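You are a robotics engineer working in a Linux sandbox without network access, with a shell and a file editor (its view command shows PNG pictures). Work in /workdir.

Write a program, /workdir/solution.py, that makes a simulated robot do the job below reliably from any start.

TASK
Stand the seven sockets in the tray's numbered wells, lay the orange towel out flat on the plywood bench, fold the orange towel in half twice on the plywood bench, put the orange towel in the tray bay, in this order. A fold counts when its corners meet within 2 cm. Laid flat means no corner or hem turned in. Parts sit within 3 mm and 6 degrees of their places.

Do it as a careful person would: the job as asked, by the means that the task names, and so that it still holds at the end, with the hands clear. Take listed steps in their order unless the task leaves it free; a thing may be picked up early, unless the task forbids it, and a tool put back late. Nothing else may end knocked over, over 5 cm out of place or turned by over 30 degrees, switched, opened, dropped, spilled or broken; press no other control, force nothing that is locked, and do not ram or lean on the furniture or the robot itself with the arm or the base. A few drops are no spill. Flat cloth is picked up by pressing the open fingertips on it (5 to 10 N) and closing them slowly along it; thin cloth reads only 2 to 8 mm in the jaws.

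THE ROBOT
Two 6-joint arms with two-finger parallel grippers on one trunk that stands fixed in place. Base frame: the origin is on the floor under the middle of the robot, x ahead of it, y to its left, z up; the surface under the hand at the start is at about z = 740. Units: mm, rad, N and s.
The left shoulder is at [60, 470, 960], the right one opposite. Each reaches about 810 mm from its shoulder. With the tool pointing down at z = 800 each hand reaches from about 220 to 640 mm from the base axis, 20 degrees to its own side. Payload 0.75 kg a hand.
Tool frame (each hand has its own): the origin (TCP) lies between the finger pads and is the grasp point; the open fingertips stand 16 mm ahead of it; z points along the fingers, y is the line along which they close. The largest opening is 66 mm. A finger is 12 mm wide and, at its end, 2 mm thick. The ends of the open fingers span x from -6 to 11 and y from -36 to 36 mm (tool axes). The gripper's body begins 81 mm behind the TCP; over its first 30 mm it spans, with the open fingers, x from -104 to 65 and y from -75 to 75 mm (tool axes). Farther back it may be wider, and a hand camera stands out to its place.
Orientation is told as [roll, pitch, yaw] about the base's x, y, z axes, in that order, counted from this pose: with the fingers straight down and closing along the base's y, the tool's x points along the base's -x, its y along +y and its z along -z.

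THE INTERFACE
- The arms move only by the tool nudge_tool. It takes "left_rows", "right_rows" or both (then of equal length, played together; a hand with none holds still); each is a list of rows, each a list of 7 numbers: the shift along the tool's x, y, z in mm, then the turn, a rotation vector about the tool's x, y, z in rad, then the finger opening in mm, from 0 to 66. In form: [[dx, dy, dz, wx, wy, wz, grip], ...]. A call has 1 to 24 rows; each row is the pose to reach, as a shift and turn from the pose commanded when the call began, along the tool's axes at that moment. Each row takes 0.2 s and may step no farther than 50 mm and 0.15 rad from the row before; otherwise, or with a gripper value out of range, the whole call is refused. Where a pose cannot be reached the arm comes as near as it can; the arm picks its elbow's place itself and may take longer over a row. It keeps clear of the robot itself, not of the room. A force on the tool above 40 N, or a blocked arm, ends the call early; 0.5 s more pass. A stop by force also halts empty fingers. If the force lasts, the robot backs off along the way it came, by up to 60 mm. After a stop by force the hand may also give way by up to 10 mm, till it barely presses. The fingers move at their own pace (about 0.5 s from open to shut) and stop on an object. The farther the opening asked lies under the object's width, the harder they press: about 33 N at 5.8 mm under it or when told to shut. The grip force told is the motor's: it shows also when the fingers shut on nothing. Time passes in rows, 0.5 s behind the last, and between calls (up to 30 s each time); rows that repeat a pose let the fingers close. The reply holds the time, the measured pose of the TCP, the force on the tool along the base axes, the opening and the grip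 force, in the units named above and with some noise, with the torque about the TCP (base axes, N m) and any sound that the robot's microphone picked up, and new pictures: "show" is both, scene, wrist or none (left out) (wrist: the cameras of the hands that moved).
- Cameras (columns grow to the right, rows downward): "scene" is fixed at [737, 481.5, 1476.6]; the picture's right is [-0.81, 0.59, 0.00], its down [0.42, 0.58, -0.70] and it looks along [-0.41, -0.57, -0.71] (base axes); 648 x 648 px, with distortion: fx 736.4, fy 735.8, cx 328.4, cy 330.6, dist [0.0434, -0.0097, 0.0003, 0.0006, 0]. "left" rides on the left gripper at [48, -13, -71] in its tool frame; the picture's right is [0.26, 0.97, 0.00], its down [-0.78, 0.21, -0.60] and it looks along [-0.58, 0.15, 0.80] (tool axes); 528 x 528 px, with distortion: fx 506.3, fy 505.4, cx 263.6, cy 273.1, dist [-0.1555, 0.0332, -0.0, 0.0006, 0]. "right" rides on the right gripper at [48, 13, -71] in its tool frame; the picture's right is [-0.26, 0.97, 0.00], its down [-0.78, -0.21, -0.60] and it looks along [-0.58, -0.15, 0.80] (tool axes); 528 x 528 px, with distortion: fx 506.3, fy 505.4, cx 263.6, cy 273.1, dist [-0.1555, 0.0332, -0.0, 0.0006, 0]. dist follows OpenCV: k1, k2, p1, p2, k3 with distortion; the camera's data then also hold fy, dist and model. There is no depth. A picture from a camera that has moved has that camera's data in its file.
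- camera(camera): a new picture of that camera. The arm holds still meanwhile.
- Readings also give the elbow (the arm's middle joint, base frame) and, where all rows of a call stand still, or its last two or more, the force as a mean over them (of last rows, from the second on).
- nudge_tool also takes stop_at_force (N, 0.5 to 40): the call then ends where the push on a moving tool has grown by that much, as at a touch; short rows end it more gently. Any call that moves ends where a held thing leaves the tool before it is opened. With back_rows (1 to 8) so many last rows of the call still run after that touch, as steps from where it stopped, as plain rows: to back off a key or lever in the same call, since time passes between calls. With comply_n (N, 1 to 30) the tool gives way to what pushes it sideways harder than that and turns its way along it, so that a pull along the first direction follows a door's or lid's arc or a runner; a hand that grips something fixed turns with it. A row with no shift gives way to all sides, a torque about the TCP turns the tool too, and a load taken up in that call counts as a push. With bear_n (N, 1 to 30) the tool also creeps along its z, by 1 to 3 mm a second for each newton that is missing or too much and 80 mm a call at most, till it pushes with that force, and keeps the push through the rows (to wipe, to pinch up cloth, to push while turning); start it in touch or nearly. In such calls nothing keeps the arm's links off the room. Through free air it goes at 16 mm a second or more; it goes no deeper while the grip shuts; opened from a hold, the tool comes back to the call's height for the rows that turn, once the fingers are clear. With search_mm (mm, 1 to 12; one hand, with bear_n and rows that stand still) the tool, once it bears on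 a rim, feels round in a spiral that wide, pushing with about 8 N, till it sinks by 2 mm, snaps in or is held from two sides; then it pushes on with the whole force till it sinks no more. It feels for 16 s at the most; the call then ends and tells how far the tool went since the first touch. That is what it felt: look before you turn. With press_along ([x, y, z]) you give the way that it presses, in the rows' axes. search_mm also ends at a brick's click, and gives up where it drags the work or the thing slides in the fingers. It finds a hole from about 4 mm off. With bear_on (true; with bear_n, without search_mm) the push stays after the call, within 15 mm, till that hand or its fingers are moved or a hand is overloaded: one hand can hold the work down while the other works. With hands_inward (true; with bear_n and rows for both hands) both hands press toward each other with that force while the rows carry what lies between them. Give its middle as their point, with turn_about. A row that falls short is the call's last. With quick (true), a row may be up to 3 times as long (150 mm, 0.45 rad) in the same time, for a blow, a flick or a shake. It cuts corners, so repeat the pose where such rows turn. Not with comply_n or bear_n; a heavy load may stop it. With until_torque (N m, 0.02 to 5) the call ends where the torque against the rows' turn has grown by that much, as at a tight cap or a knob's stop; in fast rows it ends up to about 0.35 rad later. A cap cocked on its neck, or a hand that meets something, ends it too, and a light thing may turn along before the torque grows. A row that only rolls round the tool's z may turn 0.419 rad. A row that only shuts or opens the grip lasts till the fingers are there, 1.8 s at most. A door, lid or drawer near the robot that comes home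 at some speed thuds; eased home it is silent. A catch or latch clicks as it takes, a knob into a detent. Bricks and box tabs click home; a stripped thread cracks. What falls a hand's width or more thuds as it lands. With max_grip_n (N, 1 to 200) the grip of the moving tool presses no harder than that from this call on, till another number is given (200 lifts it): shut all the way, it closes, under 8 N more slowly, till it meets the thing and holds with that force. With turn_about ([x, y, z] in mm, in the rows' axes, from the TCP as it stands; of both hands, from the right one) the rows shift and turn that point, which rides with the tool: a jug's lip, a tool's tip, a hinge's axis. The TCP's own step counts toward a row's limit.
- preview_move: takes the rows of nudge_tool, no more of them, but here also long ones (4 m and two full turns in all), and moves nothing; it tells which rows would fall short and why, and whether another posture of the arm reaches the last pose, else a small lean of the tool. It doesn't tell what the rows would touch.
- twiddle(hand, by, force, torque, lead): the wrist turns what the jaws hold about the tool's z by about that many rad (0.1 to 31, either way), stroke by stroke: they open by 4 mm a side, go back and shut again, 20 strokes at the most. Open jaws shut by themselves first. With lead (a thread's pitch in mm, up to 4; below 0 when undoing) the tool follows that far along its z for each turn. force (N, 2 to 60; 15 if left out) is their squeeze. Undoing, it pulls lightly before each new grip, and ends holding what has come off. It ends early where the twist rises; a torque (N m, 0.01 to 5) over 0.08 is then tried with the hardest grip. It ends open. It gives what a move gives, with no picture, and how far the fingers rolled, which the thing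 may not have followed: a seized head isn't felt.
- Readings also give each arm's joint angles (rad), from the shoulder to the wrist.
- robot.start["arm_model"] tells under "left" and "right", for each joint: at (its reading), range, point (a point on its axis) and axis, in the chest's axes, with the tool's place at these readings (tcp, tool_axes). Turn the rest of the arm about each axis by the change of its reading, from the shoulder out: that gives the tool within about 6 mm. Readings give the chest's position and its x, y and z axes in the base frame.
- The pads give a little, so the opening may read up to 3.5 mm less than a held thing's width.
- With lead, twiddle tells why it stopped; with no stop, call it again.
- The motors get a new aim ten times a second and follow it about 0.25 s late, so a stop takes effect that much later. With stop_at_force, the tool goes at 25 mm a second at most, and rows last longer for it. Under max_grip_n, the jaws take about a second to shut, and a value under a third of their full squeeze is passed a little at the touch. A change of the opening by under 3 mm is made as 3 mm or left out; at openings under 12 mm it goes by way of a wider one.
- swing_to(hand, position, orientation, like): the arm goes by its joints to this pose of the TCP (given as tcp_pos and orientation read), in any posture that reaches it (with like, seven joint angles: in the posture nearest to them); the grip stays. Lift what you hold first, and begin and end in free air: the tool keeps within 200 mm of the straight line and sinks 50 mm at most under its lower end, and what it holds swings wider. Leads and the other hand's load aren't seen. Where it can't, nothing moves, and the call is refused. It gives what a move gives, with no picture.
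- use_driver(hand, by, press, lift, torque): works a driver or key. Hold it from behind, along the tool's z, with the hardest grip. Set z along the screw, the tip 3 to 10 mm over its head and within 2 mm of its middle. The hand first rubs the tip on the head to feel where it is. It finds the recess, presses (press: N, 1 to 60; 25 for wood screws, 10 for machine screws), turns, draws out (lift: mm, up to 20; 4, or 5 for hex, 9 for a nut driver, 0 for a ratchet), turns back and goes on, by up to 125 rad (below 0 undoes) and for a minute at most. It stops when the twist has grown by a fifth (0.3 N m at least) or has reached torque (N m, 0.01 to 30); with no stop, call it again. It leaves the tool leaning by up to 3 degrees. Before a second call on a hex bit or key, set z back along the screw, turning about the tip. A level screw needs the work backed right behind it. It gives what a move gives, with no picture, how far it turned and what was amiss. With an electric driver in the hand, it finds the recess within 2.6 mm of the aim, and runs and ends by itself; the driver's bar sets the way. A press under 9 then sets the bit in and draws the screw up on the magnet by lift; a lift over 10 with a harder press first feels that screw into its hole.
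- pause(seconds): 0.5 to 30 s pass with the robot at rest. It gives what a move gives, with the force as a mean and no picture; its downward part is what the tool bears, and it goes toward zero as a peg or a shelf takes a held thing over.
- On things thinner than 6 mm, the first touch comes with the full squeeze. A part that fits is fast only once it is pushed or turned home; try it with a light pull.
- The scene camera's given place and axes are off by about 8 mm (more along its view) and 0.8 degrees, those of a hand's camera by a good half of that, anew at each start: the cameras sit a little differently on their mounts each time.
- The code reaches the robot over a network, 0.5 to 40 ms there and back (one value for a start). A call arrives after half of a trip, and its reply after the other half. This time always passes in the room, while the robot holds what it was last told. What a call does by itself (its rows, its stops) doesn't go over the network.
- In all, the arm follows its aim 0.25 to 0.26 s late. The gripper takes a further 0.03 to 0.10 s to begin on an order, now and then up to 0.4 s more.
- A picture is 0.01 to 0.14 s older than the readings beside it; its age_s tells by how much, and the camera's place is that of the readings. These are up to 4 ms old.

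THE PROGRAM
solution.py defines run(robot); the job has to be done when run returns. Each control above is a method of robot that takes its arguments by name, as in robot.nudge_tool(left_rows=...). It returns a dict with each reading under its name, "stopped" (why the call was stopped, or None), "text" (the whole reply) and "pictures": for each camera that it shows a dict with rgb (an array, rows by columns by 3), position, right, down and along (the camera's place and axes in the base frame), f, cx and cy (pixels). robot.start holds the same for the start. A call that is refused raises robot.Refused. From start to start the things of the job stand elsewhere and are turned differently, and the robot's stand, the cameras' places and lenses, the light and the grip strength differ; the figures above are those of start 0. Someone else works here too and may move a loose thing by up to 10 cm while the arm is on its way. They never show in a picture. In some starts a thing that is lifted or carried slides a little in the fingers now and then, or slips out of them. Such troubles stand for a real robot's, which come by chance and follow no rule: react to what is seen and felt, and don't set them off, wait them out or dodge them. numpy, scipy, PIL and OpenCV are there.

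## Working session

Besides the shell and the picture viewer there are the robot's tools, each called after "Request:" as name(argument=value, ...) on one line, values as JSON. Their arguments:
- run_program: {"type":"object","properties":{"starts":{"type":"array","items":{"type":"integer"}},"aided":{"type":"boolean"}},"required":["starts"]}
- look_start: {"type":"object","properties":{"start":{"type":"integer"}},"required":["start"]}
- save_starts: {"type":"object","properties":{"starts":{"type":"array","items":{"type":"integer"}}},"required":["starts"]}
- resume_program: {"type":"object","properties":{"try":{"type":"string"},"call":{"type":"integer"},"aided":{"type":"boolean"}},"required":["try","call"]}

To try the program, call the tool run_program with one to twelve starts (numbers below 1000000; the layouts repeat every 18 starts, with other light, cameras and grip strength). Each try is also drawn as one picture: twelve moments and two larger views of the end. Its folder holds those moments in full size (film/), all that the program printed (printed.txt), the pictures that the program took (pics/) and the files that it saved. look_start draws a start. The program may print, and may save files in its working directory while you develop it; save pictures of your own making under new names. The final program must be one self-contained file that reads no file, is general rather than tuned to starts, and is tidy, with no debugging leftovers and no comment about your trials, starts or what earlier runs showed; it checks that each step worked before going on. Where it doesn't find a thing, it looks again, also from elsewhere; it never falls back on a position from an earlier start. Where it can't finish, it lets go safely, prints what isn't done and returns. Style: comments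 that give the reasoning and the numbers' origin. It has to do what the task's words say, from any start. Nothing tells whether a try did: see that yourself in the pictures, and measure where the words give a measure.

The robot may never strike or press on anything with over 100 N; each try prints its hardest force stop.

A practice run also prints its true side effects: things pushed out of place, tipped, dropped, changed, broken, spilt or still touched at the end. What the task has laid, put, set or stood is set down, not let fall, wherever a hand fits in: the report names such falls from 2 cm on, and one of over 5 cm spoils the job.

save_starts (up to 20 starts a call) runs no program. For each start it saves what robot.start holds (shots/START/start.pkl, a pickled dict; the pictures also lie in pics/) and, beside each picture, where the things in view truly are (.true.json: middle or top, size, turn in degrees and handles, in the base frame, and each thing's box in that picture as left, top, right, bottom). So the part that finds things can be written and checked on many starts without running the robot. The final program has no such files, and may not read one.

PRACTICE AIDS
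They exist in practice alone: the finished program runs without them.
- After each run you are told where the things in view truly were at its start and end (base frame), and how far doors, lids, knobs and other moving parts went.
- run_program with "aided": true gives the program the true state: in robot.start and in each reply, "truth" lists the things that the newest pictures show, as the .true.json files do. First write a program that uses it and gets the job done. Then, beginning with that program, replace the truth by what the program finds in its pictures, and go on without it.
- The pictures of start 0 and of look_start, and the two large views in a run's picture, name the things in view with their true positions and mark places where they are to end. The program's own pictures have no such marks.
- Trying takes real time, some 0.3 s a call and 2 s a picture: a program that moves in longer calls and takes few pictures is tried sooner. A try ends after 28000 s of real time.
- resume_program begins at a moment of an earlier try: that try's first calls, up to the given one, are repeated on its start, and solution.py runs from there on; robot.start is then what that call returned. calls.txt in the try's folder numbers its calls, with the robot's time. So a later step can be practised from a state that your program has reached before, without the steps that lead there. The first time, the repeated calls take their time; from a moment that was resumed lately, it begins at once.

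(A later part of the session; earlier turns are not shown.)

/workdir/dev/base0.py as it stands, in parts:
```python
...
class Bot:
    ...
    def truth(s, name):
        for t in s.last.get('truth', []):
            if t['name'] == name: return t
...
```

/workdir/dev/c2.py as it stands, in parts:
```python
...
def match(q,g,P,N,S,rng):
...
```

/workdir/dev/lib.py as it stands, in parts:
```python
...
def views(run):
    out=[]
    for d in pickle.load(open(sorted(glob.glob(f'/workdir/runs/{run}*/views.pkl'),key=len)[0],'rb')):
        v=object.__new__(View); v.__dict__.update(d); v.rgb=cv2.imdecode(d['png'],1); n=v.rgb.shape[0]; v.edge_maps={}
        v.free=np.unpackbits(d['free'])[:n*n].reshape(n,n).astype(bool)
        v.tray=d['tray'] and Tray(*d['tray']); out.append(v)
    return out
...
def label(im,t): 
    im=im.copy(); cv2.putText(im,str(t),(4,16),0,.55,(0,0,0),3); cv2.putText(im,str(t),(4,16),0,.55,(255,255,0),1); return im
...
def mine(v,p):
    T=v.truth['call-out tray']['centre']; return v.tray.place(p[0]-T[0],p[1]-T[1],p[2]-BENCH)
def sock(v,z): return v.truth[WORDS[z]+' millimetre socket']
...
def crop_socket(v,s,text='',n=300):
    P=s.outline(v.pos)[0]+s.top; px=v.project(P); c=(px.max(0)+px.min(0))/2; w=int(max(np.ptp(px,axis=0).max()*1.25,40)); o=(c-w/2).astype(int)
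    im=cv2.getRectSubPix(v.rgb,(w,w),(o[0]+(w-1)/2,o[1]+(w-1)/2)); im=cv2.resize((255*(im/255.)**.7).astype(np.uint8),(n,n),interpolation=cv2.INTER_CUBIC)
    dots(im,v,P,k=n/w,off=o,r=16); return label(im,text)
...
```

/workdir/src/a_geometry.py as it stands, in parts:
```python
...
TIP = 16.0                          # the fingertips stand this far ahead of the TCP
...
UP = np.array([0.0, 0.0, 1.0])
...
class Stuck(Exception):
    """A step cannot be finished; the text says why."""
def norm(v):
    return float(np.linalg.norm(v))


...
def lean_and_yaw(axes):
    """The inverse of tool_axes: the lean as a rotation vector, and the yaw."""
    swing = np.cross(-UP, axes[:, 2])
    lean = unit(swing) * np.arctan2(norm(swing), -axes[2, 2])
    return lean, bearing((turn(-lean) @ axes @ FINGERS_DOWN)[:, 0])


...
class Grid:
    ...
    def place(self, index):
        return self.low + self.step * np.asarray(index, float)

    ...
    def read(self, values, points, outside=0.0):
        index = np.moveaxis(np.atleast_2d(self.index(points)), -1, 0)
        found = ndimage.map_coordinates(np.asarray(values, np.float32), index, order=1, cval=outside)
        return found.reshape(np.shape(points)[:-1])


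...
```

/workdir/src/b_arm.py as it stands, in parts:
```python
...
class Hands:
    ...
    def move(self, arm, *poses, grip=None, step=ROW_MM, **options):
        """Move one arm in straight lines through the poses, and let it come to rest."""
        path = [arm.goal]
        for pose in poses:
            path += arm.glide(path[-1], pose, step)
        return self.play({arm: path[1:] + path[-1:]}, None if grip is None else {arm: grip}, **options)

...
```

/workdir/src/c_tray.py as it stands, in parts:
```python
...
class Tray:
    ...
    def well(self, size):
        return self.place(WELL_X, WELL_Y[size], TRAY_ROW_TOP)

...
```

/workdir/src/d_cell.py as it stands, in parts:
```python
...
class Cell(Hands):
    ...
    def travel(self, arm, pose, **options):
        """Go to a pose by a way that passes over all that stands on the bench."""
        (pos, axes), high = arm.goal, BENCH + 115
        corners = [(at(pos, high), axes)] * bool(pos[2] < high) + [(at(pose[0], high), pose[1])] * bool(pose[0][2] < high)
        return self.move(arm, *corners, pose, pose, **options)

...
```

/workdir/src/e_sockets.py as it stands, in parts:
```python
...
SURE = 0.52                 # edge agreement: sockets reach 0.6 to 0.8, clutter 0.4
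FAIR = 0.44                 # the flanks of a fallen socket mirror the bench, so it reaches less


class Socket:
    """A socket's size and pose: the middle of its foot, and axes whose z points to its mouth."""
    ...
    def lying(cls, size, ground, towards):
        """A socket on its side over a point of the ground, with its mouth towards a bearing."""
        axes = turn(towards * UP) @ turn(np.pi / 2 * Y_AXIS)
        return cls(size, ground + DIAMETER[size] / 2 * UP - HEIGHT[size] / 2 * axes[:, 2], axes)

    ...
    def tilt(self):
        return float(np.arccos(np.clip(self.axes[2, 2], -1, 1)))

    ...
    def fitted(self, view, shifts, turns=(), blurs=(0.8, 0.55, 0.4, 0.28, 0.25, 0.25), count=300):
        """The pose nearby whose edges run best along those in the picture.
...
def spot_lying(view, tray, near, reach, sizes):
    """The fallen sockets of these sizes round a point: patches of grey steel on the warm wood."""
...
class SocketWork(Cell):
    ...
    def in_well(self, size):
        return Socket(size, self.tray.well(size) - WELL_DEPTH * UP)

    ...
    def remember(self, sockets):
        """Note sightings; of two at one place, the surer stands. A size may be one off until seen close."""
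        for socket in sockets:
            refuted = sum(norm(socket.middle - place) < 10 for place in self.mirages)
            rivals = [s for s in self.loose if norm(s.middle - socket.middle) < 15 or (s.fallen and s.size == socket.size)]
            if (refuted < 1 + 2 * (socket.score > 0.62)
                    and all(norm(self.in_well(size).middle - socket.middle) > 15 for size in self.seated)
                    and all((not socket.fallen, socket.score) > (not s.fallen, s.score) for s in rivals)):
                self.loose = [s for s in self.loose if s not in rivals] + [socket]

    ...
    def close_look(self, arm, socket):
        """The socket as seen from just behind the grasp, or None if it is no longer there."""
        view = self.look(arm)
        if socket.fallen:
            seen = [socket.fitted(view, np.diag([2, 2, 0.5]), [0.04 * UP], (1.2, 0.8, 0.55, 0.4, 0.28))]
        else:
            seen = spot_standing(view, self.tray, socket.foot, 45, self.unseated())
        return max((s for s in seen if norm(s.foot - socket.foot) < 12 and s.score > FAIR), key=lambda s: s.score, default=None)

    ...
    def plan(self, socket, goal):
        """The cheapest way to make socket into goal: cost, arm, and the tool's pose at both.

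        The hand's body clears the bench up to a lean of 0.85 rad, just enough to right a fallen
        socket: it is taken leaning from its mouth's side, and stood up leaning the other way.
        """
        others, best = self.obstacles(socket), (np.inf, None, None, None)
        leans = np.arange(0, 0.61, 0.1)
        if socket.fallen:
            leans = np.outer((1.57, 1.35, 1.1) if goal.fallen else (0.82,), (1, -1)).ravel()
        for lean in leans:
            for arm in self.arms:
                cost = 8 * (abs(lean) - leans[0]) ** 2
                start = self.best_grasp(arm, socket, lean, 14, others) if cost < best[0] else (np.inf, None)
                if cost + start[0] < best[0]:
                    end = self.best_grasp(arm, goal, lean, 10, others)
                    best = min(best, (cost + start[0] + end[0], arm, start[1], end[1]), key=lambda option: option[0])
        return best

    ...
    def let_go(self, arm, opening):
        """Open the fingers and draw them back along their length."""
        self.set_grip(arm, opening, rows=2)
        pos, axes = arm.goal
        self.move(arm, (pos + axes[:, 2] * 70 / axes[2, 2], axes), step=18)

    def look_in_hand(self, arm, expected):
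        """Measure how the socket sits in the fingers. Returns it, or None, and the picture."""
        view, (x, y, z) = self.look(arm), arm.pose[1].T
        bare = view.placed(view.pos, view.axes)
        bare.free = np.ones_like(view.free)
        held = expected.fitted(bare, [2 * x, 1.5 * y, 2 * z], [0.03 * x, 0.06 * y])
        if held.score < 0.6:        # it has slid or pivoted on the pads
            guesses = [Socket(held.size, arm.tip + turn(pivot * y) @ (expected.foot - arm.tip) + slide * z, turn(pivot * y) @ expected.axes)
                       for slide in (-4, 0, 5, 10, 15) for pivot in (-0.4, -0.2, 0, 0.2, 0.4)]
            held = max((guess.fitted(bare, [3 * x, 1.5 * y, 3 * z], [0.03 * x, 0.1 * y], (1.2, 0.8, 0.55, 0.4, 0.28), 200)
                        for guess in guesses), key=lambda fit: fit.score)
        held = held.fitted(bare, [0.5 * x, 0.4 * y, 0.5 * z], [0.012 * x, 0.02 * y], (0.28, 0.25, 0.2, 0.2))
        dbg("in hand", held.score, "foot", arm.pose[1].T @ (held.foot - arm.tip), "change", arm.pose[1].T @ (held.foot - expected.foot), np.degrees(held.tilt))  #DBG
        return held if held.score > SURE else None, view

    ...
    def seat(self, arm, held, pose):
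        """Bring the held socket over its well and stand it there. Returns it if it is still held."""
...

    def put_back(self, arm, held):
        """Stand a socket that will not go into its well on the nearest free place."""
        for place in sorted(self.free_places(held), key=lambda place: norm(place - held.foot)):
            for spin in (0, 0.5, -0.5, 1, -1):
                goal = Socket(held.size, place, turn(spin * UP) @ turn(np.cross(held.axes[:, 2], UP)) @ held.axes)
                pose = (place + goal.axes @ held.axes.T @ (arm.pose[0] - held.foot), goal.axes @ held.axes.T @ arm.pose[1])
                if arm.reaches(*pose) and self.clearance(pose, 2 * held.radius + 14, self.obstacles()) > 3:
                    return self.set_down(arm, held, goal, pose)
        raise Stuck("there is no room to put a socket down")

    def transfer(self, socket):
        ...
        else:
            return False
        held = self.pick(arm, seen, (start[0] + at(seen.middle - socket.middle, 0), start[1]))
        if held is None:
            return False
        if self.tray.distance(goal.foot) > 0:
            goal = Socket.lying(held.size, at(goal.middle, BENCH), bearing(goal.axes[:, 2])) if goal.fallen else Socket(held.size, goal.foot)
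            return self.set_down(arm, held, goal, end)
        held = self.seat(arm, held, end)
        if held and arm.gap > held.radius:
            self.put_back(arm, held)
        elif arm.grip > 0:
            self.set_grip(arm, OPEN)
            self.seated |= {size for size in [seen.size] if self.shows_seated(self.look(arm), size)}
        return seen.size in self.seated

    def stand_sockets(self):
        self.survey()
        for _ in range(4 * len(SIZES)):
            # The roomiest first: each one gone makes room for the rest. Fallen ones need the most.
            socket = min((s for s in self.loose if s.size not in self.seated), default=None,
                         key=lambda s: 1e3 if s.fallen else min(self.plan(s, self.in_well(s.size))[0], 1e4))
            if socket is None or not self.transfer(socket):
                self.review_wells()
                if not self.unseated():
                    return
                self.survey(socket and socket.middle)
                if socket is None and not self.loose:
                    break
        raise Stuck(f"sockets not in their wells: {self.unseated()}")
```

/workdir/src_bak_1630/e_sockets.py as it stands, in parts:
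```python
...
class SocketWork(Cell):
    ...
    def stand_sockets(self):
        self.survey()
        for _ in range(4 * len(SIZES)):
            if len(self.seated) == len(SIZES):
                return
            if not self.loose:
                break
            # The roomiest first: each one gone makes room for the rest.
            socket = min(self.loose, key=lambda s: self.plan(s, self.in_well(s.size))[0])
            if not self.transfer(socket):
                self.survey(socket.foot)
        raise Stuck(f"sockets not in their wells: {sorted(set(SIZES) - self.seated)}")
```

```bash
cd /workdir/dev; cat zc.py zt.py lib.py; python3 zc.py 3 520 045_start80:183 045_start80:190 045_start80:215 045_start80:240 045_start75:209 045_start75:213
```

```text
from lib import *
# zc.py ncols width RUN:call[:corner idx]... zoom round the true corners
n=int(sys.argv[1]); W=float(sys.argv[2]); w=1584//n; ims=[]; cache={}
for a in sys.argv[3:]:
    r,k,*rest=a.split(':')
    if r not in cache: cache[r]={v.call:v for v in views(r)}
    v=cache[r][int(k)]; t=v.truth['orange towel']; C=np.array([mine(v,p) for p in t['own_corners']])
    m=C[[int(i) for i in (rest[0] if rest else '0123')]].mean(0)
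    c=v.project(m); px=int(W*v.focal[0]/norm(m-v.pos))
    im=cv2.getRectSubPix(v.rgb,(px,px),tuple(map(float,c))); o=c-(px-1)/2
    im=cv2.resize(im,(w,w),interpolation=cv2.INTER_CUBIC)
    for p,col in zip(C,((0,255,0),(0,255,255),(255,255,255),(0,0,255))): dots(im,v,p[None],col,40,w/px,o)
    ims.append(label(im,f'{r[:3]} {k} {v.cam} {v.tag} d={norm(m-v.pos):.0f}'))
while len(ims)%n: ims.append(ims[0]*0)
cv2.imwrite('/tmp/o.png',np.vstack([np.hstack(ims[i:i+n]) for i in range(0,len(ims),n)])[...,::-1])
from lib import *
# zt.py ncols width RUN:call:L|R ... zoom on a hand's tip in the scene picture (or the whole hand picture)
n=int(sys.argv[1]); W=float(sys.argv[2]); w=1584//n; ims=[]; cache={}
for a in sys.argv[3:]:
    r,k,h=a.split(':')
    if r not in cache: cache[r]={v.call:v for v in views(r)}
    v=cache[r][int(k)]; pos,ax,gap=v.poses['left' if h=='L' else 'right']; m=pos+TIP*ax[:,2]+10*UP
    c=v.project(m); px=int(W*v.focal[0]/norm(m-v.pos)) if v.cam=='scene' else 520
    if v.cam!='scene': c=(264,264)
    im=cv2.getRectSubPix(v.rgb,(px,px),tuple(map(float,c)))
    im=cv2.resize((255*(im/255.)**.8).astype(np.uint8),(w,w),interpolation=cv2.INTER_CUBIC)
    ims.append(label(im,f'{r[9:]} {k} {v.cam} {h}'))
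while len(ims)%n: ims.append(ims[0]*0)
cv2.imwrite('/tmp/o.png',np.vstack([np.hstack(ims[i:i+n]) for i in range(0,len(ims),n)])[...,::-1])
import glob, sys, pickle, json, time
import numpy as np
np.set_printoptions(precision=2, suppress=True, linewidth=200)
def dbg(*a): 
    if VERB[0]: print(*a)
VERB=[True]
def dbg_move(*a): pass
def dbg_pic(*a,**k): pass
def dbg_img(*a,**k): pass
dbg_scan=dbg_snap=dbg_img
for f in sorted(glob.glob('/workdir/src/[a-y]_*.py')): exec(compile(open(f).read(), f, 'exec'))
from vis import tile, start, truth, loadpic
def views(run):
    out=[]
    for d in pickle.load(open(sorted(glob.glob(f'/workdir/runs/{run}*/views.pkl'),key=len)[0],'rb')):
        v=object.__new__(View); v.__dict__.update(d); v.rgb=cv2.imdecode(d['png'],1); n=v.rgb.shape[0]; v.edge_maps={}
        v.free=np.unpackbits(d['free'])[:n*n].reshape(n,n).astype(bool)
        v.tray=d['tray'] and Tray(*d['tray']); out.append(v)
    return out
def show(m): return np.ascontiguousarray(m[::-1,::-1])
def label(im,t): 
    im=im.copy(); cv2.putText(im,str(t),(4,16),0,.55,(0,0,0),3); cv2.putText(im,str(t),(4,16),0,.55,(255,255,0),1); return im
WORDS = dict(zip(SIZES, 'eleven thirteen fifteen seventeen nineteen twenty-two twenty-four'.split()))

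def mine(v,p):
    T=v.truth['call-out tray']['centre']; return v.tray.place(p[0]-T[0],p[1]-T[1],p[2]-BENCH)
def sock(v,z): return v.truth[WORDS[z]+' millimetre socket']
def dots(im,v,P,col=(0,255,0),r=12,k=1,off=(0,0)):
    for p in v.project(P):
        if abs(p).max()<2000: cv2.circle(im,(int(((p[0]-off[0]+.5)*k-.5)*16),int(((p[1]-off[1]+.5)*k-.5)*16)),r,col,-1,cv2.LINE_AA,4)
def crop_socket(v,s,text='',n=300):
    P=s.outline(v.pos)[0]+s.top; px=v.project(P); c=(px.max(0)+px.min(0))/2; w=int(max(np.ptp(px,axis=0).max()*1.25,40)); o=(c-w/2).astype(int)
    im=cv2.getRectSubPix(v.rgb,(w,w),(o[0]+(w-1)/2,o[1]+(w-1)/2)); im=cv2.resize((255*(im/255.)**.7).astype(np.uint8),(n,n),interpolation=cv2.INTER_CUBIC)
    dots(im,v,P,k=n/w,off=o,r=16); return label(im,text)
def thaw(o):
    if isinstance(o, dict) and '__cls__' in o:
        x = object.__new__(globals()[o['__cls__']]); x.__dict__.update({k: v for k, v in o.items() if k != '__cls__'}); return x
    return o
def cell(path='/workdir/runs/011_start7/ck_sockets.pkl', cls=None):
    n,st,tr=pickle.load(open(path,'rb'))
    c=object.__new__(cls or TowelWork); c.__dict__.update({k:thaw(v) for k,v in st.items()}); c.arms=(c.left,c.right); return c
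```

View /tmp/o.png

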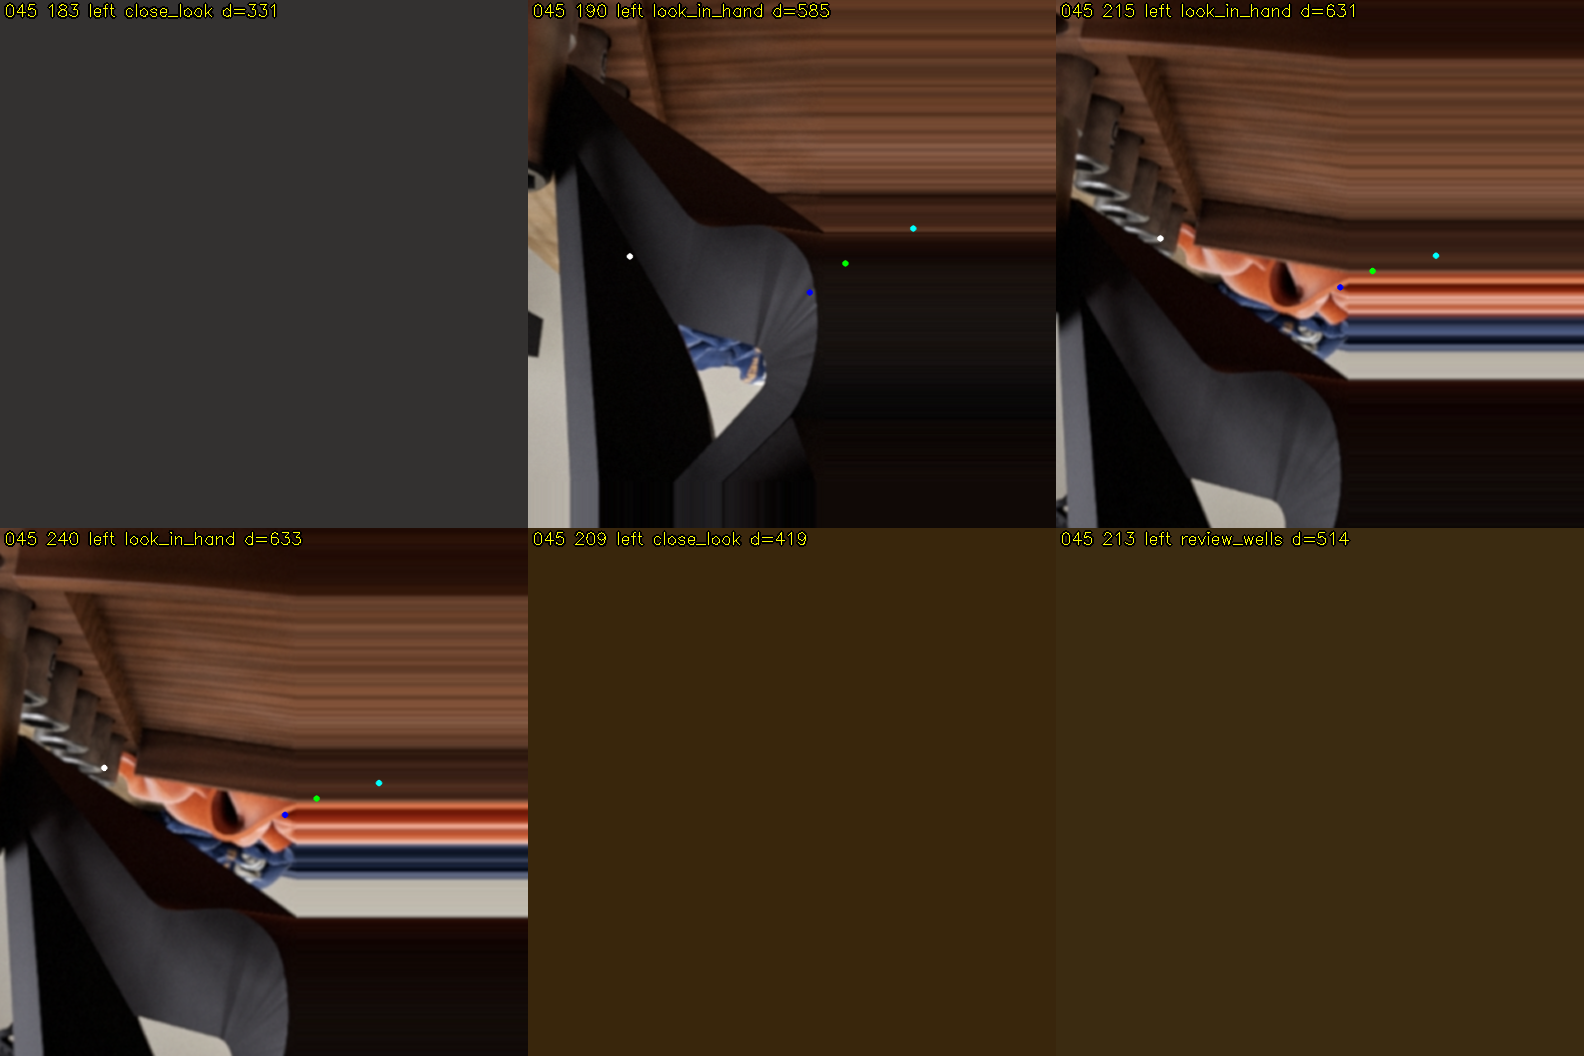

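```bash
cd /workdir/dev; cat > w.py <<'E'
from lib import *
# w.py ncols RUN:call ... whole pictures
n=int(sys.argv[1]); w=min(528,1584//n); ims=[]; cache={}
for a in sys.argv[2:]:
    r,k=a.split(':')
    if r not in cache: cache[r]={v.call:v for v in views(r)}
    v=cache[r][int(k)]
    ims.append(label(cv2.resize((255*(v.rgb/255.)**.8).astype(np.uint8),(w,w),interpolation=cv2.INTER_AREA),f'{r} {k} {v.cam} {v.tag}'))
while len(ims)%n: ims.append(ims[0]*0)
cv2.imwrite('/tmp/o.png',np.vstack([np.hstack(ims[i:i+n]) for i in range(0,len(ims),n)])[...,::-1])
E
python3 w.py 3 045_start80:183 045_start80:190 045_start80:215 045_start80:240 045_start75:209 045_start75:213
```

```text
(no output)
```

View /tmp/o.png

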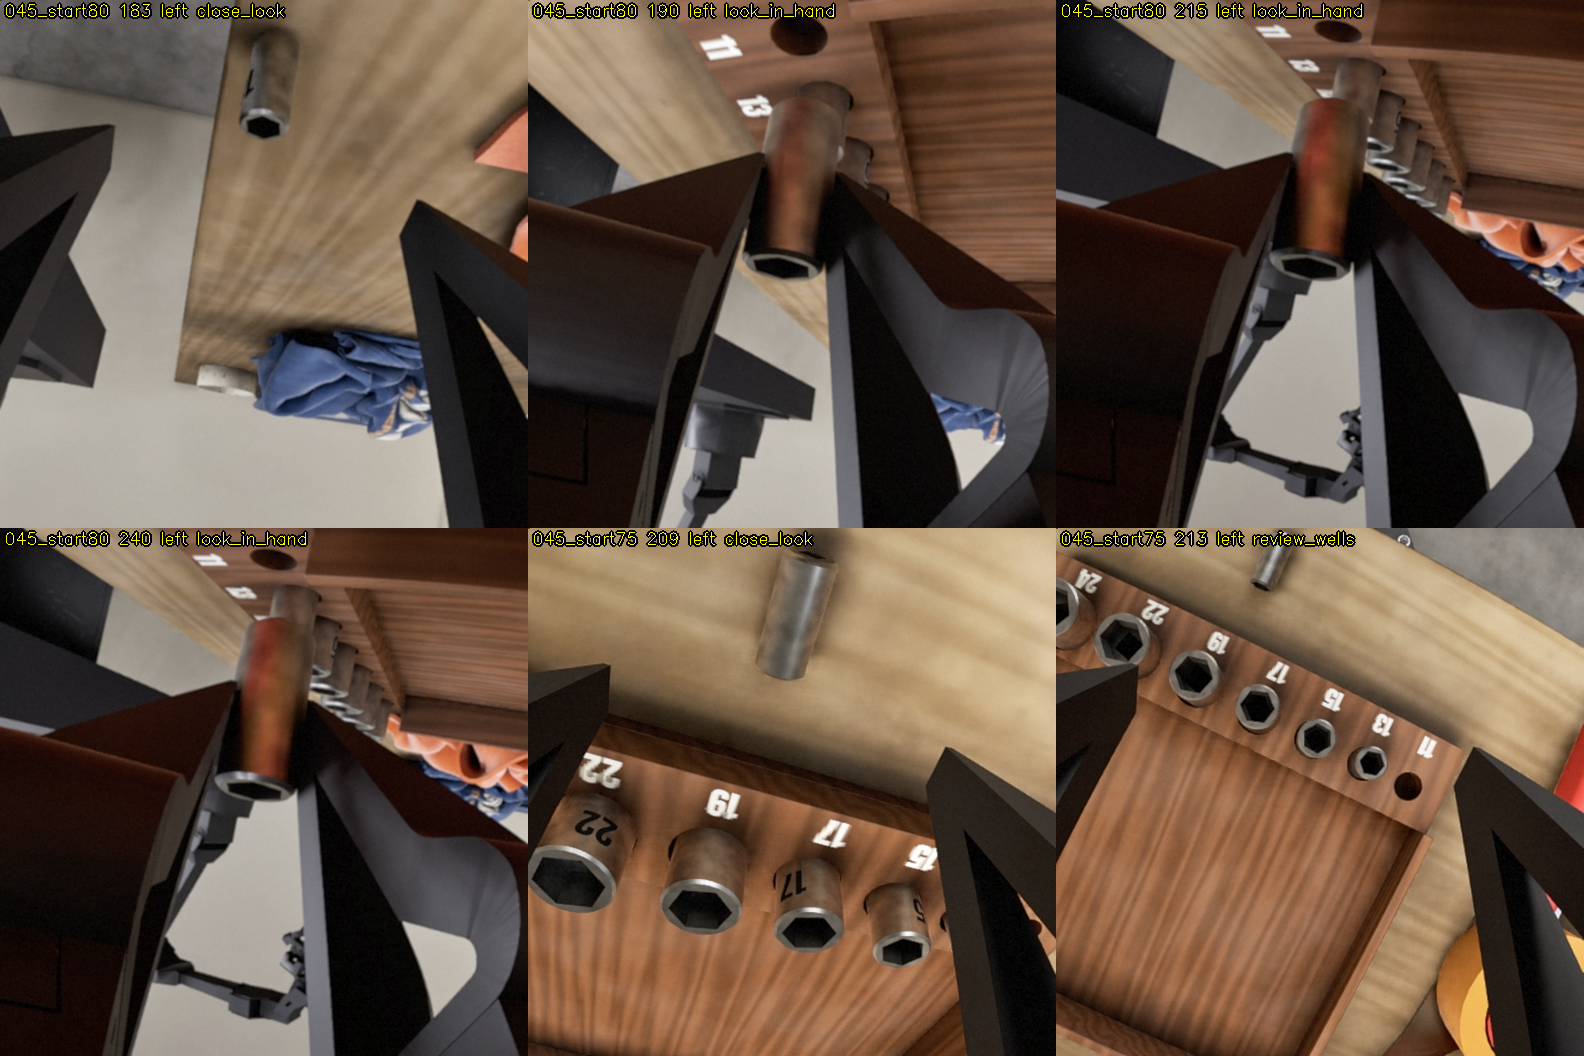

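```bash
cd /workdir; diff src_bak_2030/e_sockets.py src/e_sockets.py; ls -lt dev/*.py | head -8; cat dev/s4.py | head -40
```

```text
-rw-r--r-- 1 agent agent   520 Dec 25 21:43 dev/w.py
-rw-r--r-- 1 agent agent  1774 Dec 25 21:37 dev/r3.py
-rw-r--r-- 1 agent agent  1202 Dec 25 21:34 dev/r2.py
-rw-r--r-- 1 agent agent  1300 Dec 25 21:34 dev/r1.py
-rw-r--r-- 1 agent agent 10394 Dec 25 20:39 dev/t16.py
-rw-r--r-- 1 agent agent   559 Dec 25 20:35 dev/m2.py
-rw-r--r-- 1 agent agent   681 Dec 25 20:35 dev/m1.py
-rw-r--r-- 1 agent agent  2002 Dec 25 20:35 dev/mock.py
from lib import *
for st in (5,7,11,16):
    for v in views(f'009_start{st}'):
        if v.tag[:3] not in ('sur','pre'): continue
        t0=time.time(); c=v.hit(np.array([264,210.]),780)
        F=spot_standing(v,v.tray,c,190) if v.tag=='survey' else spot_standing(v,v.tray,mine(v,sock(v,int(v.tag[-2:]))['centre']),45)
        T={z:mine(v,sock(v,z)['centre']) for z in SIZES if WORDS[z]+' millimetre socket' in v.truth}
        out=[]
        for s in F:
            z=min(T,key=lambda z:norm((T[z]-s.foot)[:2])); d=norm((T[z]-s.foot)[:2])
            out.append((f'{s.size}' if z==s.size else f'{s.size}!{z}')+f':{s.score:.2f}/{d:.1f}/{s.foot[2]-740:.1f}' if d<8 else f'(x{s.score:.2f})')
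        print(st,v.tag,' '.join(out),round(time.time()-t0,1),end=' | ')
    print()
```

```bash
cd /workdir/dev; cat > /tmp/a.py <<'E'
import sys; sys.path.insert(0,'/workdir/dev')
from lib import *
V={v.call:v for v in views('045_start80')}
for k in (183,190,215,240):
    v=V[k]; t=sock(v,11); pos,ax,gap=v.poses['left']; tip=pos+TIP*ax[:,2]
    print(k,{a:b for a,b in t.items() if a not in('box',)}, 'rel', ax.T@(mine(v,t['centre'])-tip), gap, 'lean', lean_and_yaw(ax))
V={v.call:v for v in views('045_start75')}
for k in (204,206,209,213,215):
    v=V[k]; t=sock(v,11); print(k,mine(v,t['centre']),{a:b for a,b in t.items() if a not in('box',)})
E
python3 /tmp/a.py
```

```text
183 {'name': 'eleven millimetre socket', 'centre': [273.0, -187.0, 758.0], 'size': [16.0, 17.0, 37.0], 'yaw': -107.0, 'tilt': 0, 'foot_top_z': [740.0, 777.0]} rel [-1.49  5.79 74.47] 65.9 lean (array([-0.59,  0.01,  0.  ]), -1.596808907526722)
190 {'name': 'eleven millimetre socket', 'centre': [418.0, 264.0, 829.0], 'size': [16.0, 17.0, 37.0], 'yaw': -136.0, 'tilt': 1, 'foot_top_z': [810.0, 847.0]} rel [-2.18  1.35 -1.77] 15.2 lean (array([-0.53,  0.3 ,  0.  ]), -2.0956023946026434)
215 {'name': 'eleven millimetre socket', 'centre': [437.0, 309.0, 831.0], 'size': [16.0, 17.0, 37.0], 'yaw': -137.0, 'tilt': 21, 'foot_top_z': [810.0, 852.0]} rel [-1.84  1.27 -0.99] 15.2 lean (array([-0.84,  0.48,  0.  ]), -2.092168867862934)
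240 {'name': 'eleven millimetre socket', 'centre': [440.0, 311.0, 830.0], 'size': [16.0, 17.0, 37.0], 'yaw': -139.0, 'tilt': 18, 'foot_top_z': [809.0, 850.0]} rel [-1.11  1.36 -0.34] 15.0 lean (array([-0.85,  0.47,  0.  ]), -2.0917397122704022)
204 [314.8  105.28 748.  ] {'name': 'eleven millimetre socket', 'centre': [311.0, 105.0, 748.0], 'size': [16.0, 17.0, 37.0], 'yaw': 93.0, 'tilt': 90, 'foot_top_z': [737.0, 759.0]}
206 [314.8  105.28 748.  ] {'name': 'eleven millimetre socket', 'centre': [311.0, 105.0, 748.0], 'size': [16.0, 17.0, 37.0], 'yaw': 93.0, 'tilt': 90, 'foot_top_z': [737.0, 759.0]}
209 [314.8  105.28 748.  ] {'name': 'eleven millimetre socket', 'centre': [311.0, 105.0, 748.0], 'size': [16.0, 17.0, 37.0], 'yaw': 93.0, 'tilt': 90, 'foot_top_z': [737.0, 759.0]}
213 [314.8  105.28 748.  ] {'name': 'eleven millimetre socket', 'centre': [311.0, 105.0, 748.0], 'size': [16.0, 17.0, 37.0], 'yaw': 93.0, 'tilt': 90, 'foot_top_z': [737.0, 759.0]}
215 [314.8  105.28 748.  ] {'name': 'eleven millimetre socket', 'centre': [311.0, 105.0, 748.0], 'size': [16.0, 17.0, 37.0], 'yaw': 93.0, 'tilt': 90, 'foot_top_z': [737.0, 759.0]}
```

```bash
cd /workdir/dev; cat > /tmp/a.py <<'E'
import sys,re; sys.path.insert(0,'/workdir/dev')
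from lib import *
out=[]
for d in sorted(glob.glob('/workdir/runs/03[69]_*')+glob.glob('/workdir/runs/04[235]_*')):
    r=d.split('/')[-1]; size=None; V=None
    for l in open(d+'/log.txt'):
        m=re.search(r'TRANSFER (\d+)',l)
        if m: size=int(m.group(1)); first=True
        m=re.match(r'\[(\d+) \d+s\] in hand ([\d.]+) foot \[(.*?)\] change \[(.*?)\] ([\d.]+)',l)
        if m:
            V=V or {v.call:v for v in views(r)}
            v=V[int(m.group(1))]; pos,ax,gap=v.poses[v.cam]; tip=pos+TIP*ax[:,2]
            foot=np.array(m.group(3).split(),float); ch=np.array(m.group(4).split(),float); t=sock(v,size)
            out.append(dict(run=r,call=v.call,size=size,first=first,score=float(m.group(2)),foot=foot,change=ch,tilt=float(m.group(5)),ttilt=t['tilt'],tc=ax.T@(mine(v,t['centre'])-tip),lean=norm(lean_and_yaw(ax)[0]),v={k:x for k,x in v.__dict__.items() if k not in('rgb','free','truth','tray','edge_maps')})); first=False
pickle.dump(out,open('/tmp/inhand.pkl','wb'))
print(len(out), 'scores', np.percentile([o['score'] for o in out],[0,2,5,10,25,50]))
for o in out:
    if o['score']<0.64 or norm(o['change'])>4 or abs(o['tilt']-o['ttilt'])>3 or not o['first']: print(o['run'],o['call'],o['size'],o['first'],o['score'],'foot',o['foot'],'ch',o['change'],'tilt',o['tilt'],o['ttilt'],'tc',o['tc'],round(o['lean'],2))
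print('y of foot',np.percentile([o['foot'][1] for o in out],[1,10,50,90,99]))
E
python3 /tmp/a.py
```

```text
298 scores [0.51 0.7  0.73 0.75 0.77 0.79]
036_start14 155 13 True 0.79 foot [ 4.2  1.8 14.2] ch [-3.2  2.1  2.2] tilt 1.61 1 tc [-1.26  0.02 -5.29] 0.31
036_start4 102 11 True 0.82 foot [ 0.8 -0.3 14.9] ch [-2.7 -1.8  2.4] tilt 1.18 0 tc [-1.   -0.54 -4.47] 0.2
039_start25 163 17 True 0.76 foot [ 2.4  1.9 14.2] ch [-2.7  3.5  1.2] tilt 0.39 1 tc [-1.18  1.62 -6.16] 0.2
039_start29 166 11 True 0.8 foot [ 3.   1.  14.8] ch [-3.5  1.1  1.8] tilt 1.53 1 tc [-2.07  0.91 -4.14] 0.3
042_start37 135 13 True 0.79 foot [ 1.8  0.6 16.3] ch [-0.1 -0.1  4. ] tilt 0.02 1 tc [-1.16  0.19 -3.55] 0.09
042_start39 162 11 True 0.79 foot [ 5.   1.3 14. ] ch [-5.4  0.2  1.6] tilt 1.66 0 tc [-0.25  0.43 -4.63] 0.3
042_start44 213 11 True 0.73 foot [ 8.3  0.1 16.4] ch [-2.8  0.3  3.8] tilt 1.4 1 tc [-1.5  -1.14 -0.48] 0.61
042_start48 209 13 False 0.76 foot [13.9 -0.1  6.3] ch [ 5.5  0.5 -6.5] tilt 25.38 24 tc [ 0.08 -0.34 -8.54] 0.48
042_start51 197 11 True 0.73 foot [-6.3  2.2 11.4] ch [-5.1  0.3  1.4] tilt 1.57 1 tc [-5.39  2.42 -7.62] 0.01
042_start53 167 22 False 0.8 foot [ 6.5  0.8 11.4] ch [ 0.4 -0.1 -0.6] tilt 2.06 3 tc [ 3.35 -1.55 -9.73] 0.27
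042_start53 192 22 False 0.79 foot [ 6.8  0.7 11.5] ch [ 0.3 -0.1  0.1] tilt 2.95 4 tc [ 2.41 -1.25 -9.71] 0.28
043_start65 154 11 True 0.72 foot [ 2.2 -0.3 16. ] ch [-2.9  1.3  2.9] tilt 0.58 1 tc [-1.82 -0.28 -4.57] 0.29
043_start67 53 11 True 0.72 foot [ 3.9  0.4 16.3] ch [-3.6  0.7  2. ] tilt 0.98 0 tc [-1.08 -0.25 -3.12] 0.3
045_start75 75 13 True 0.76 foot [ 5.5  0.1 14.8] ch [-3.2  1.6  2.2] tilt 1.04 1 tc [-0.95  0.54 -4.15] 0.3
045_start80 190 11 True 0.6 foot [ 7.7  3.2 23.2] ch [-2.3  3.5 10.8] tilt 19.94 1 tc [-2.18  1.35 -1.77] 0.61
045_start80 215 11 False 0.65 foot [ 7.3  3.2 24.5] ch [-0.5  0.   1.3] tilt 0.65 21 tc [-1.84  1.27 -0.99] 0.96
045_start80 240 11 False 0.51 foot [10.2  2.9 21.7] ch [ 2.9 -0.3 -2.8] tilt 0.84 18 tc [-1.11  1.36 -0.34] 0.97
045_start85 122 24 True 0.79 foot [ 4.8  0.4 14.5] ch [-3.6  1.5  2. ] tilt 1.13 2 tc [-0.68 -0.22 -7.7 ] 0.27
y of foot [-1.2  -0.53  0.4   1.3   2.22]
```

```bash
cd /workdir/runs/045_start75; awk -F'[][ ]' '$2>=233 && $2<=415' log.txt | grep -v "  mv \|patch\|\] \[\]$" | cut -c1-160 | head -70; cd /workdir/dev; cat > /tmp/a.py <<'E'
import sys; sys.path.insert(0,'/workdir/dev')
from lib import *
V={v.call:v for v in views('045_start75')}
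v=V[209]; s=Socket.lying(11,np.array([314.8,105.2,740]),0.1)
f=s.fitted(v, np.diag([2, 2, 0.5]), [0.04 * UP], (1.2, 0.8, 0.55, 0.4, 0.28)); print(f.score,f.middle,f.axes[:,2])
g=spot_lying(v,v.tray,s.middle,45,[11]); print([(x.score,x.middle) for x in g])
cv2.imwrite('/tmp/o.png',np.hstack([crop_socket(v,s),crop_socket(v,f)])[...,::-1])
E
python3 /tmp/a.py
```

```text
[235 315s] survey [485.8  53.2 770. ] [(11, array([410.3, 206.9]), np.float64(0.69), 0)]
[235 315s] TRANSFER 11 [410.3 206.9 762.2] [0. 0. 1.] to [406.9 243.9 748. ] [0. 0. 1.] left
[238 323s] close None
[240 328s] review 69 [-0.3 -1.1  0. ]
[240 328s] check 11 0.18 [-0.8  1.6  1.9] 5.37
[240 328s] check 13 0.78 [-0.6  0.6 -1.3] 5.57
[240 328s] check 15 0.82 [ 0.6 -0.1  0.8] 3.52
[240 328s] check 17 0.81 [-0.5 -0.3  1.1] 2.41
[240 328s] check 19 0.80 [-1.   0.4  2.2] 1.00
[240 328s] check 22 0.81 [-0.4  0.2  1.1] 0.83
[240 328s] check 24 0.78 [-0.2  0.7  0. ] 1.62
[242 330s] review 67 [-1.3 -1.1  0. ]
[242 330s] check 11 0.64 [-0.4 -3.5 -3.5] 7.07
[264 364s] survey [485.8  53.2 770. ] [(11, array([410.5, 207. ]), np.float64(0.68), 0)]
[264 364s] TRANSFER 11 [410.5 207.  762.3] [0. 0. 1.] to [406.9 243.9 748. ] [0. 0. 1.] left
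[267 373s] close None
[269 377s] review 66 [-0.2 -1.2  0. ]
[269 377s] check 11 0.18 [-1.   1.8  1.5] 5.95
[269 377s] check 13 0.76 [-0.3  0.4 -0.6] 4.31
[269 377s] check 15 0.83 [ 0.8 -0.2  1.1] 3.22
[269 377s] check 17 0.81 [-0.4 -0.2  0.2] 2.74
[269 377s] check 19 0.79 [-0.9  0.4  1.9] 0.84
[269 377s] check 22 0.81 [-0.2 -0.   1.6] 0.58
[269 377s] check 24 0.79 [-0.1  0.6 -0.1] 2.84
[271 379s] review 67 [-1.2 -1.1  0. ]
[271 379s] check 11 0.65 [-0.3 -3.6 -3.5] 6.83
[293 413s] survey [485.8  53.2 770. ] [(11, array([410.3, 206.9]), np.float64(0.69), 0)]
[293 413s] TRANSFER 11 [410.3 206.9 762.4] [0. 0. 1.] to [406.9 243.9 748. ] [0. 0. 1.] left
[296 421s] close None
[298 426s] review 69 [-0.3 -1.2  0. ]
[298 426s] check 11 0.16 [0.3 1.7 1.4] 5.14
[298 426s] check 13 0.77 [-0.4  0.6 -1.1] 4.97
[298 426s] check 15 0.82 [ 0.7  0.3 -0.4] 3.32
[298 426s] check 17 0.80 [-0.3 -0.4  0.8] 2.21
[298 426s] check 19 0.80 [-0.8  0.3  2.5] 0.93
[298 426s] check 22 0.80 [-0.3 -0.   1.4] 0.41
[298 426s] check 24 0.79 [-0.1  0.7  0.6] 1.54
[300 428s] review 68 [-1.4 -0.9  0. ]
[300 428s] check 11 0.69 [-0.5 -3.6 -3. ] 7.32
[330 480s] survey [475.9 353.2 770. ] [(11, array([627.2, 317.3]), np.float64(0.45), 1)]
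[332 485s] mouth 11 [0.12, 0.17] 0.73
[335 491s] mouth 11 [0.21, 0.11] -0.33
[337 493s] review 89 [0. 0. 0.]
[337 493s] check 11 0.22 [-0.9  2.5  0.8] 4.54
[337 493s] check 13 0.78 [-0.7  0.9 -1.4] 4.94
[337 493s] check 15 0.83 [0.6 0.2 0.1] 3.41
[337 493s] check 17 0.82 [-0.4 -0.4  0.5] 1.88
[337 493s] check 19 0.81 [-0.6  0.5  0.9] 0.90
[337 493s] check 22 0.80 [-0.1  0.1  2.5] 0.82
[337 493s] check 24 0.77 [0.3 0.5 0.4] 1.44
[339 495s] review 64 [-0.5 -1.1  0. ]
[339 495s] check 11 0.74 [ 0.8 -3.7  0.1] 5.59
[377 566s] review 45 [-0.8 -0.8  0. ]
[377 566s] check 11 0.00 [0. 0. 0.] 0.02
[377 566s] check 13 0.00 [0. 0. 0.] 0.02
[377 566s] check 15 0.06 [1.2 0.6 0.3] 1.07
[377 566s] check 17 0.78 [-0.5 -1.  -0. ] 1.63
[377 566s] check 19 0.79 [-1.   0.   1.2] 0.52
[377 566s] check 22 0.80 [-0.4 -0.4  0.5] 1.15
[377 566s] check 24 0.77 [-0.   0.2  0.4] 2.85
[379 568s] review 75 [-0.5 -1.5  0. ]
[379 568s] check 11 0.53 [ 0.4 -3.4 -3.4] 5.80
[379 568s] check 13 0.81 [-1.5 -0.2  0.4] 0.68
[379 568s] check 15 0.83 [-0.2 -0.1  0.9] 0.82
[412 625s] STUCK sockets not in their wells: [11]
[413 630s] CHECKPOINT sockets 413
[415 630s] SOCKETS 11:167.5/90 13:1.8/0 15:0.7/0 17:1.1/0 19:1.8/0 22:1.3/0 24:1.3/0 [502.0, 123.0, 760.0] -90.00
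0.4189244079816739 [316.06 103.29 748.02] [1.   0.06 0.  ]
[]
```

```bash
cd /workdir; python3 - <<'E'
import re
p='src/e_sockets.py'; s=open(p).read()
s=s.replace("""and all(norm(self.in_well(size).middle - socket.middle) > 15 for size in self.seated)""","""and all(norm((self.tray.well(size) - socket.foot)[:2]) > 15 for size in self.seated)""")
s=s.replace("""        return max((s for s in seen if norm(s.foot - socket.foot) < 12 and s.score > FAIR), key=lambda s: s.score, default=None)""",
"""        return max((s for s in seen if norm(s.foot - socket.foot) < 12 and s.score > FAINT), key=lambda s: s.score, default=None)""")
s=s.replace("""FAIR = 0.44                 # the flanks of a fallen socket mirror the bench, so it reaches less
""","""FAIR = 0.44                 # the flanks of a fallen socket mirror the bench, so it reaches less,
FAINT = 0.3                 # and less still from the side, where neither of its ends shows
""")
s=s.replace("""                cost = 8 * (abs(lean) - leans[0]) ** 2
""","""                # Leant by over 0.4 rad, the camera sees a held socket from the side and misjudges its tilt.
                cost = 8 * (abs(lean) - leans[0]) ** 2 + 60 * max(lean - 0.4, 0) * (not socket.fallen)
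""")
s=s.replace("""        if held.score < 0.6:        # it has slid or pivoted on the pads
""","""        if held.score < 0.6:        # it may have slid or pivoted on the pads
""")
s=s.replace("""            held = max((guess.fitted(bare, [3 * x, 1.5 * y, 3 * z], [0.03 * x, 0.1 * y], (1.2, 0.8, 0.55, 0.4, 0.28), 200)
                        for guess in guesses), key=lambda fit: fit.score)
""","""            slid = max((guess.fitted(bare, [3 * x, y, 3 * z], [0.03 * x, 0.1 * y], (1.2, 0.8, 0.55, 0.4, 0.28), 200)
                        for guess in guesses), key=lambda fit: fit.score)
            held = slid if slid.score > held.score + 0.1 else held
""")
s=s.replace("""        return held if held.score > SURE else None, view""","""        return held if held.score > FAIR else None, view""")
s=s.replace('''    def put_back(self, arm, held):
        """Stand a socket that will not go into its well on the nearest free place."""''','''    def put_back(self, arm, held, taken):
        """Stand a socket that will not go into its well on the nearest free place.

        If the hand can do that nowhere, it returns to the pose in which the socket was taken.
        """''')
s=s.replace('''        raise Stuck("there is no room to put a socket down")
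''','''        self.travel(arm, (taken[0] + 25 * UP, taken[1]))
        self.move(arm, taken, step=8, stop_at_force=8)
        self.let_go(arm, 2 * held.radius + 14)
''')
s=s.replace("""        held = self.seat(arm, held, end)
        if held and arm.gap > held.radius:
            self.put_back(arm, held)""","""        taken = arm.pose
        held = self.seat(arm, held, end)
        if held and arm.gap > held.radius:
            self.put_back(arm, held, taken)""")
s=s.replace("""                if socket is None and not self.loose:
                    break
""","""                if not self.loose:
                    if socket is None and not self.mirages:
                        break
                    self.mirages = []       # one of them may have been a socket after all
""")
open(p,'w').write(s)
E
cd dev; cat > /tmp/a.py <<'E'
import sys; sys.path.insert(0,'/workdir/dev')
from lib import *
for r in sorted(glob.glob('/workdir/runs/04[23]_*')):
    r=r.split('/')[-1]; V=views(r); o=[]
    for v in V:
        if v.tag=='closeups':
            t=v.truth['orange towel']; C=np.array(t['own_corners']); D=np.linalg.norm((C[:,None]-C)[...,:2],axis=2)
            o.append(f"{v.call}({'P' if D.max()<100 else 'S'})")
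    print(r,' '.join(o))
E
python3 /tmp/a.py; grep -n "def closeups" -A14 t15.py
```

```text
042_start37 362(S) 365(S) 389(P) 391(P)
042_start38 368(S) 372(S) 392(P) 394(P) 414(P) 416(P)
042_start39 328(S) 332(S) 354(P) 356(P) 375(P) 377(P) 398(S) 400(S) 403(S) 405(S)
042_start41 
042_start43 
042_start44 
042_start47 354(S) 356(S) 378(P) 380(P) 400(P) 402(P)
042_start48 381(S) 383(S) 404(P) 406(P) 428(P) 431(P) 452(P) 454(P) 473(P) 475(P)
042_start49 367(S) 369(S) 390(P) 392(P) 414(P) 416(P)
042_start51 404(S) 406(S)
042_start53 
042_start61 
043_start55 506(S) 509(S)
043_start57 
043_start59 332(S) 336(S) 607(S) 609(S)
043_start65 387(S) 389(S) 411(P) 413(P) 434(S) 436(S) 439(S) 441(S)
043_start67 347(S) 349(S) 372(P) 374(P) 401(S) 403(S) 406(S) 408(S)
043_start79 525(S) 527(S)
2:def closeups(c, shape, before, stage):
3-    if before == 0:
4-        if stage == 1: tell(c, 'flat')
5-    elif shape.area < 0.6 * LONG * SHORT and before in (1, 2, 3):
6-        T, _ = towel(c); tips = shape.corners(); tell(c, f'RESULT{before}')
7-        near = [min(tips, key=lambda t: norm(t.point - p)) for p in T]
8-        for tip in {id(t): t for t in near}.values() if len({id(t) for t in near}) <= 2 else ():
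9-            for sight in ([-UP] if before == 1 else [-UP, unit(tip.inward - 1.2 * UP)]):
10-                arm = c.look_down(tip.point + 25 * tip.inward + 15 * UP, 240, sight)
11-                if arm: c.look(arm)
12-        if stage == before + 1: checkpoint(c, f's{stage}_{DEV["calls"]}')
13-    if DEV['t'] > CAP and stage in (0, 1): raise Stuck('time')
14-def experiment(robot):
15-    c = Job(robot); c.calibrate(); k = int(abs(robot.start['left_tcp_pos'][0]) * 10)
16-    try: c.stand_sockets()
```

```bash
cd /workdir/dev; python3 zc.py 4 130 042_start37:389 042_start37:391 042_start38:392 042_start38:394 042_start47:378 042_start47:380 042_start49:390 042_start49:392 043_start65:411 043_start65:413 043_start67:372 043_start67:374
```

```text
(no output)
```

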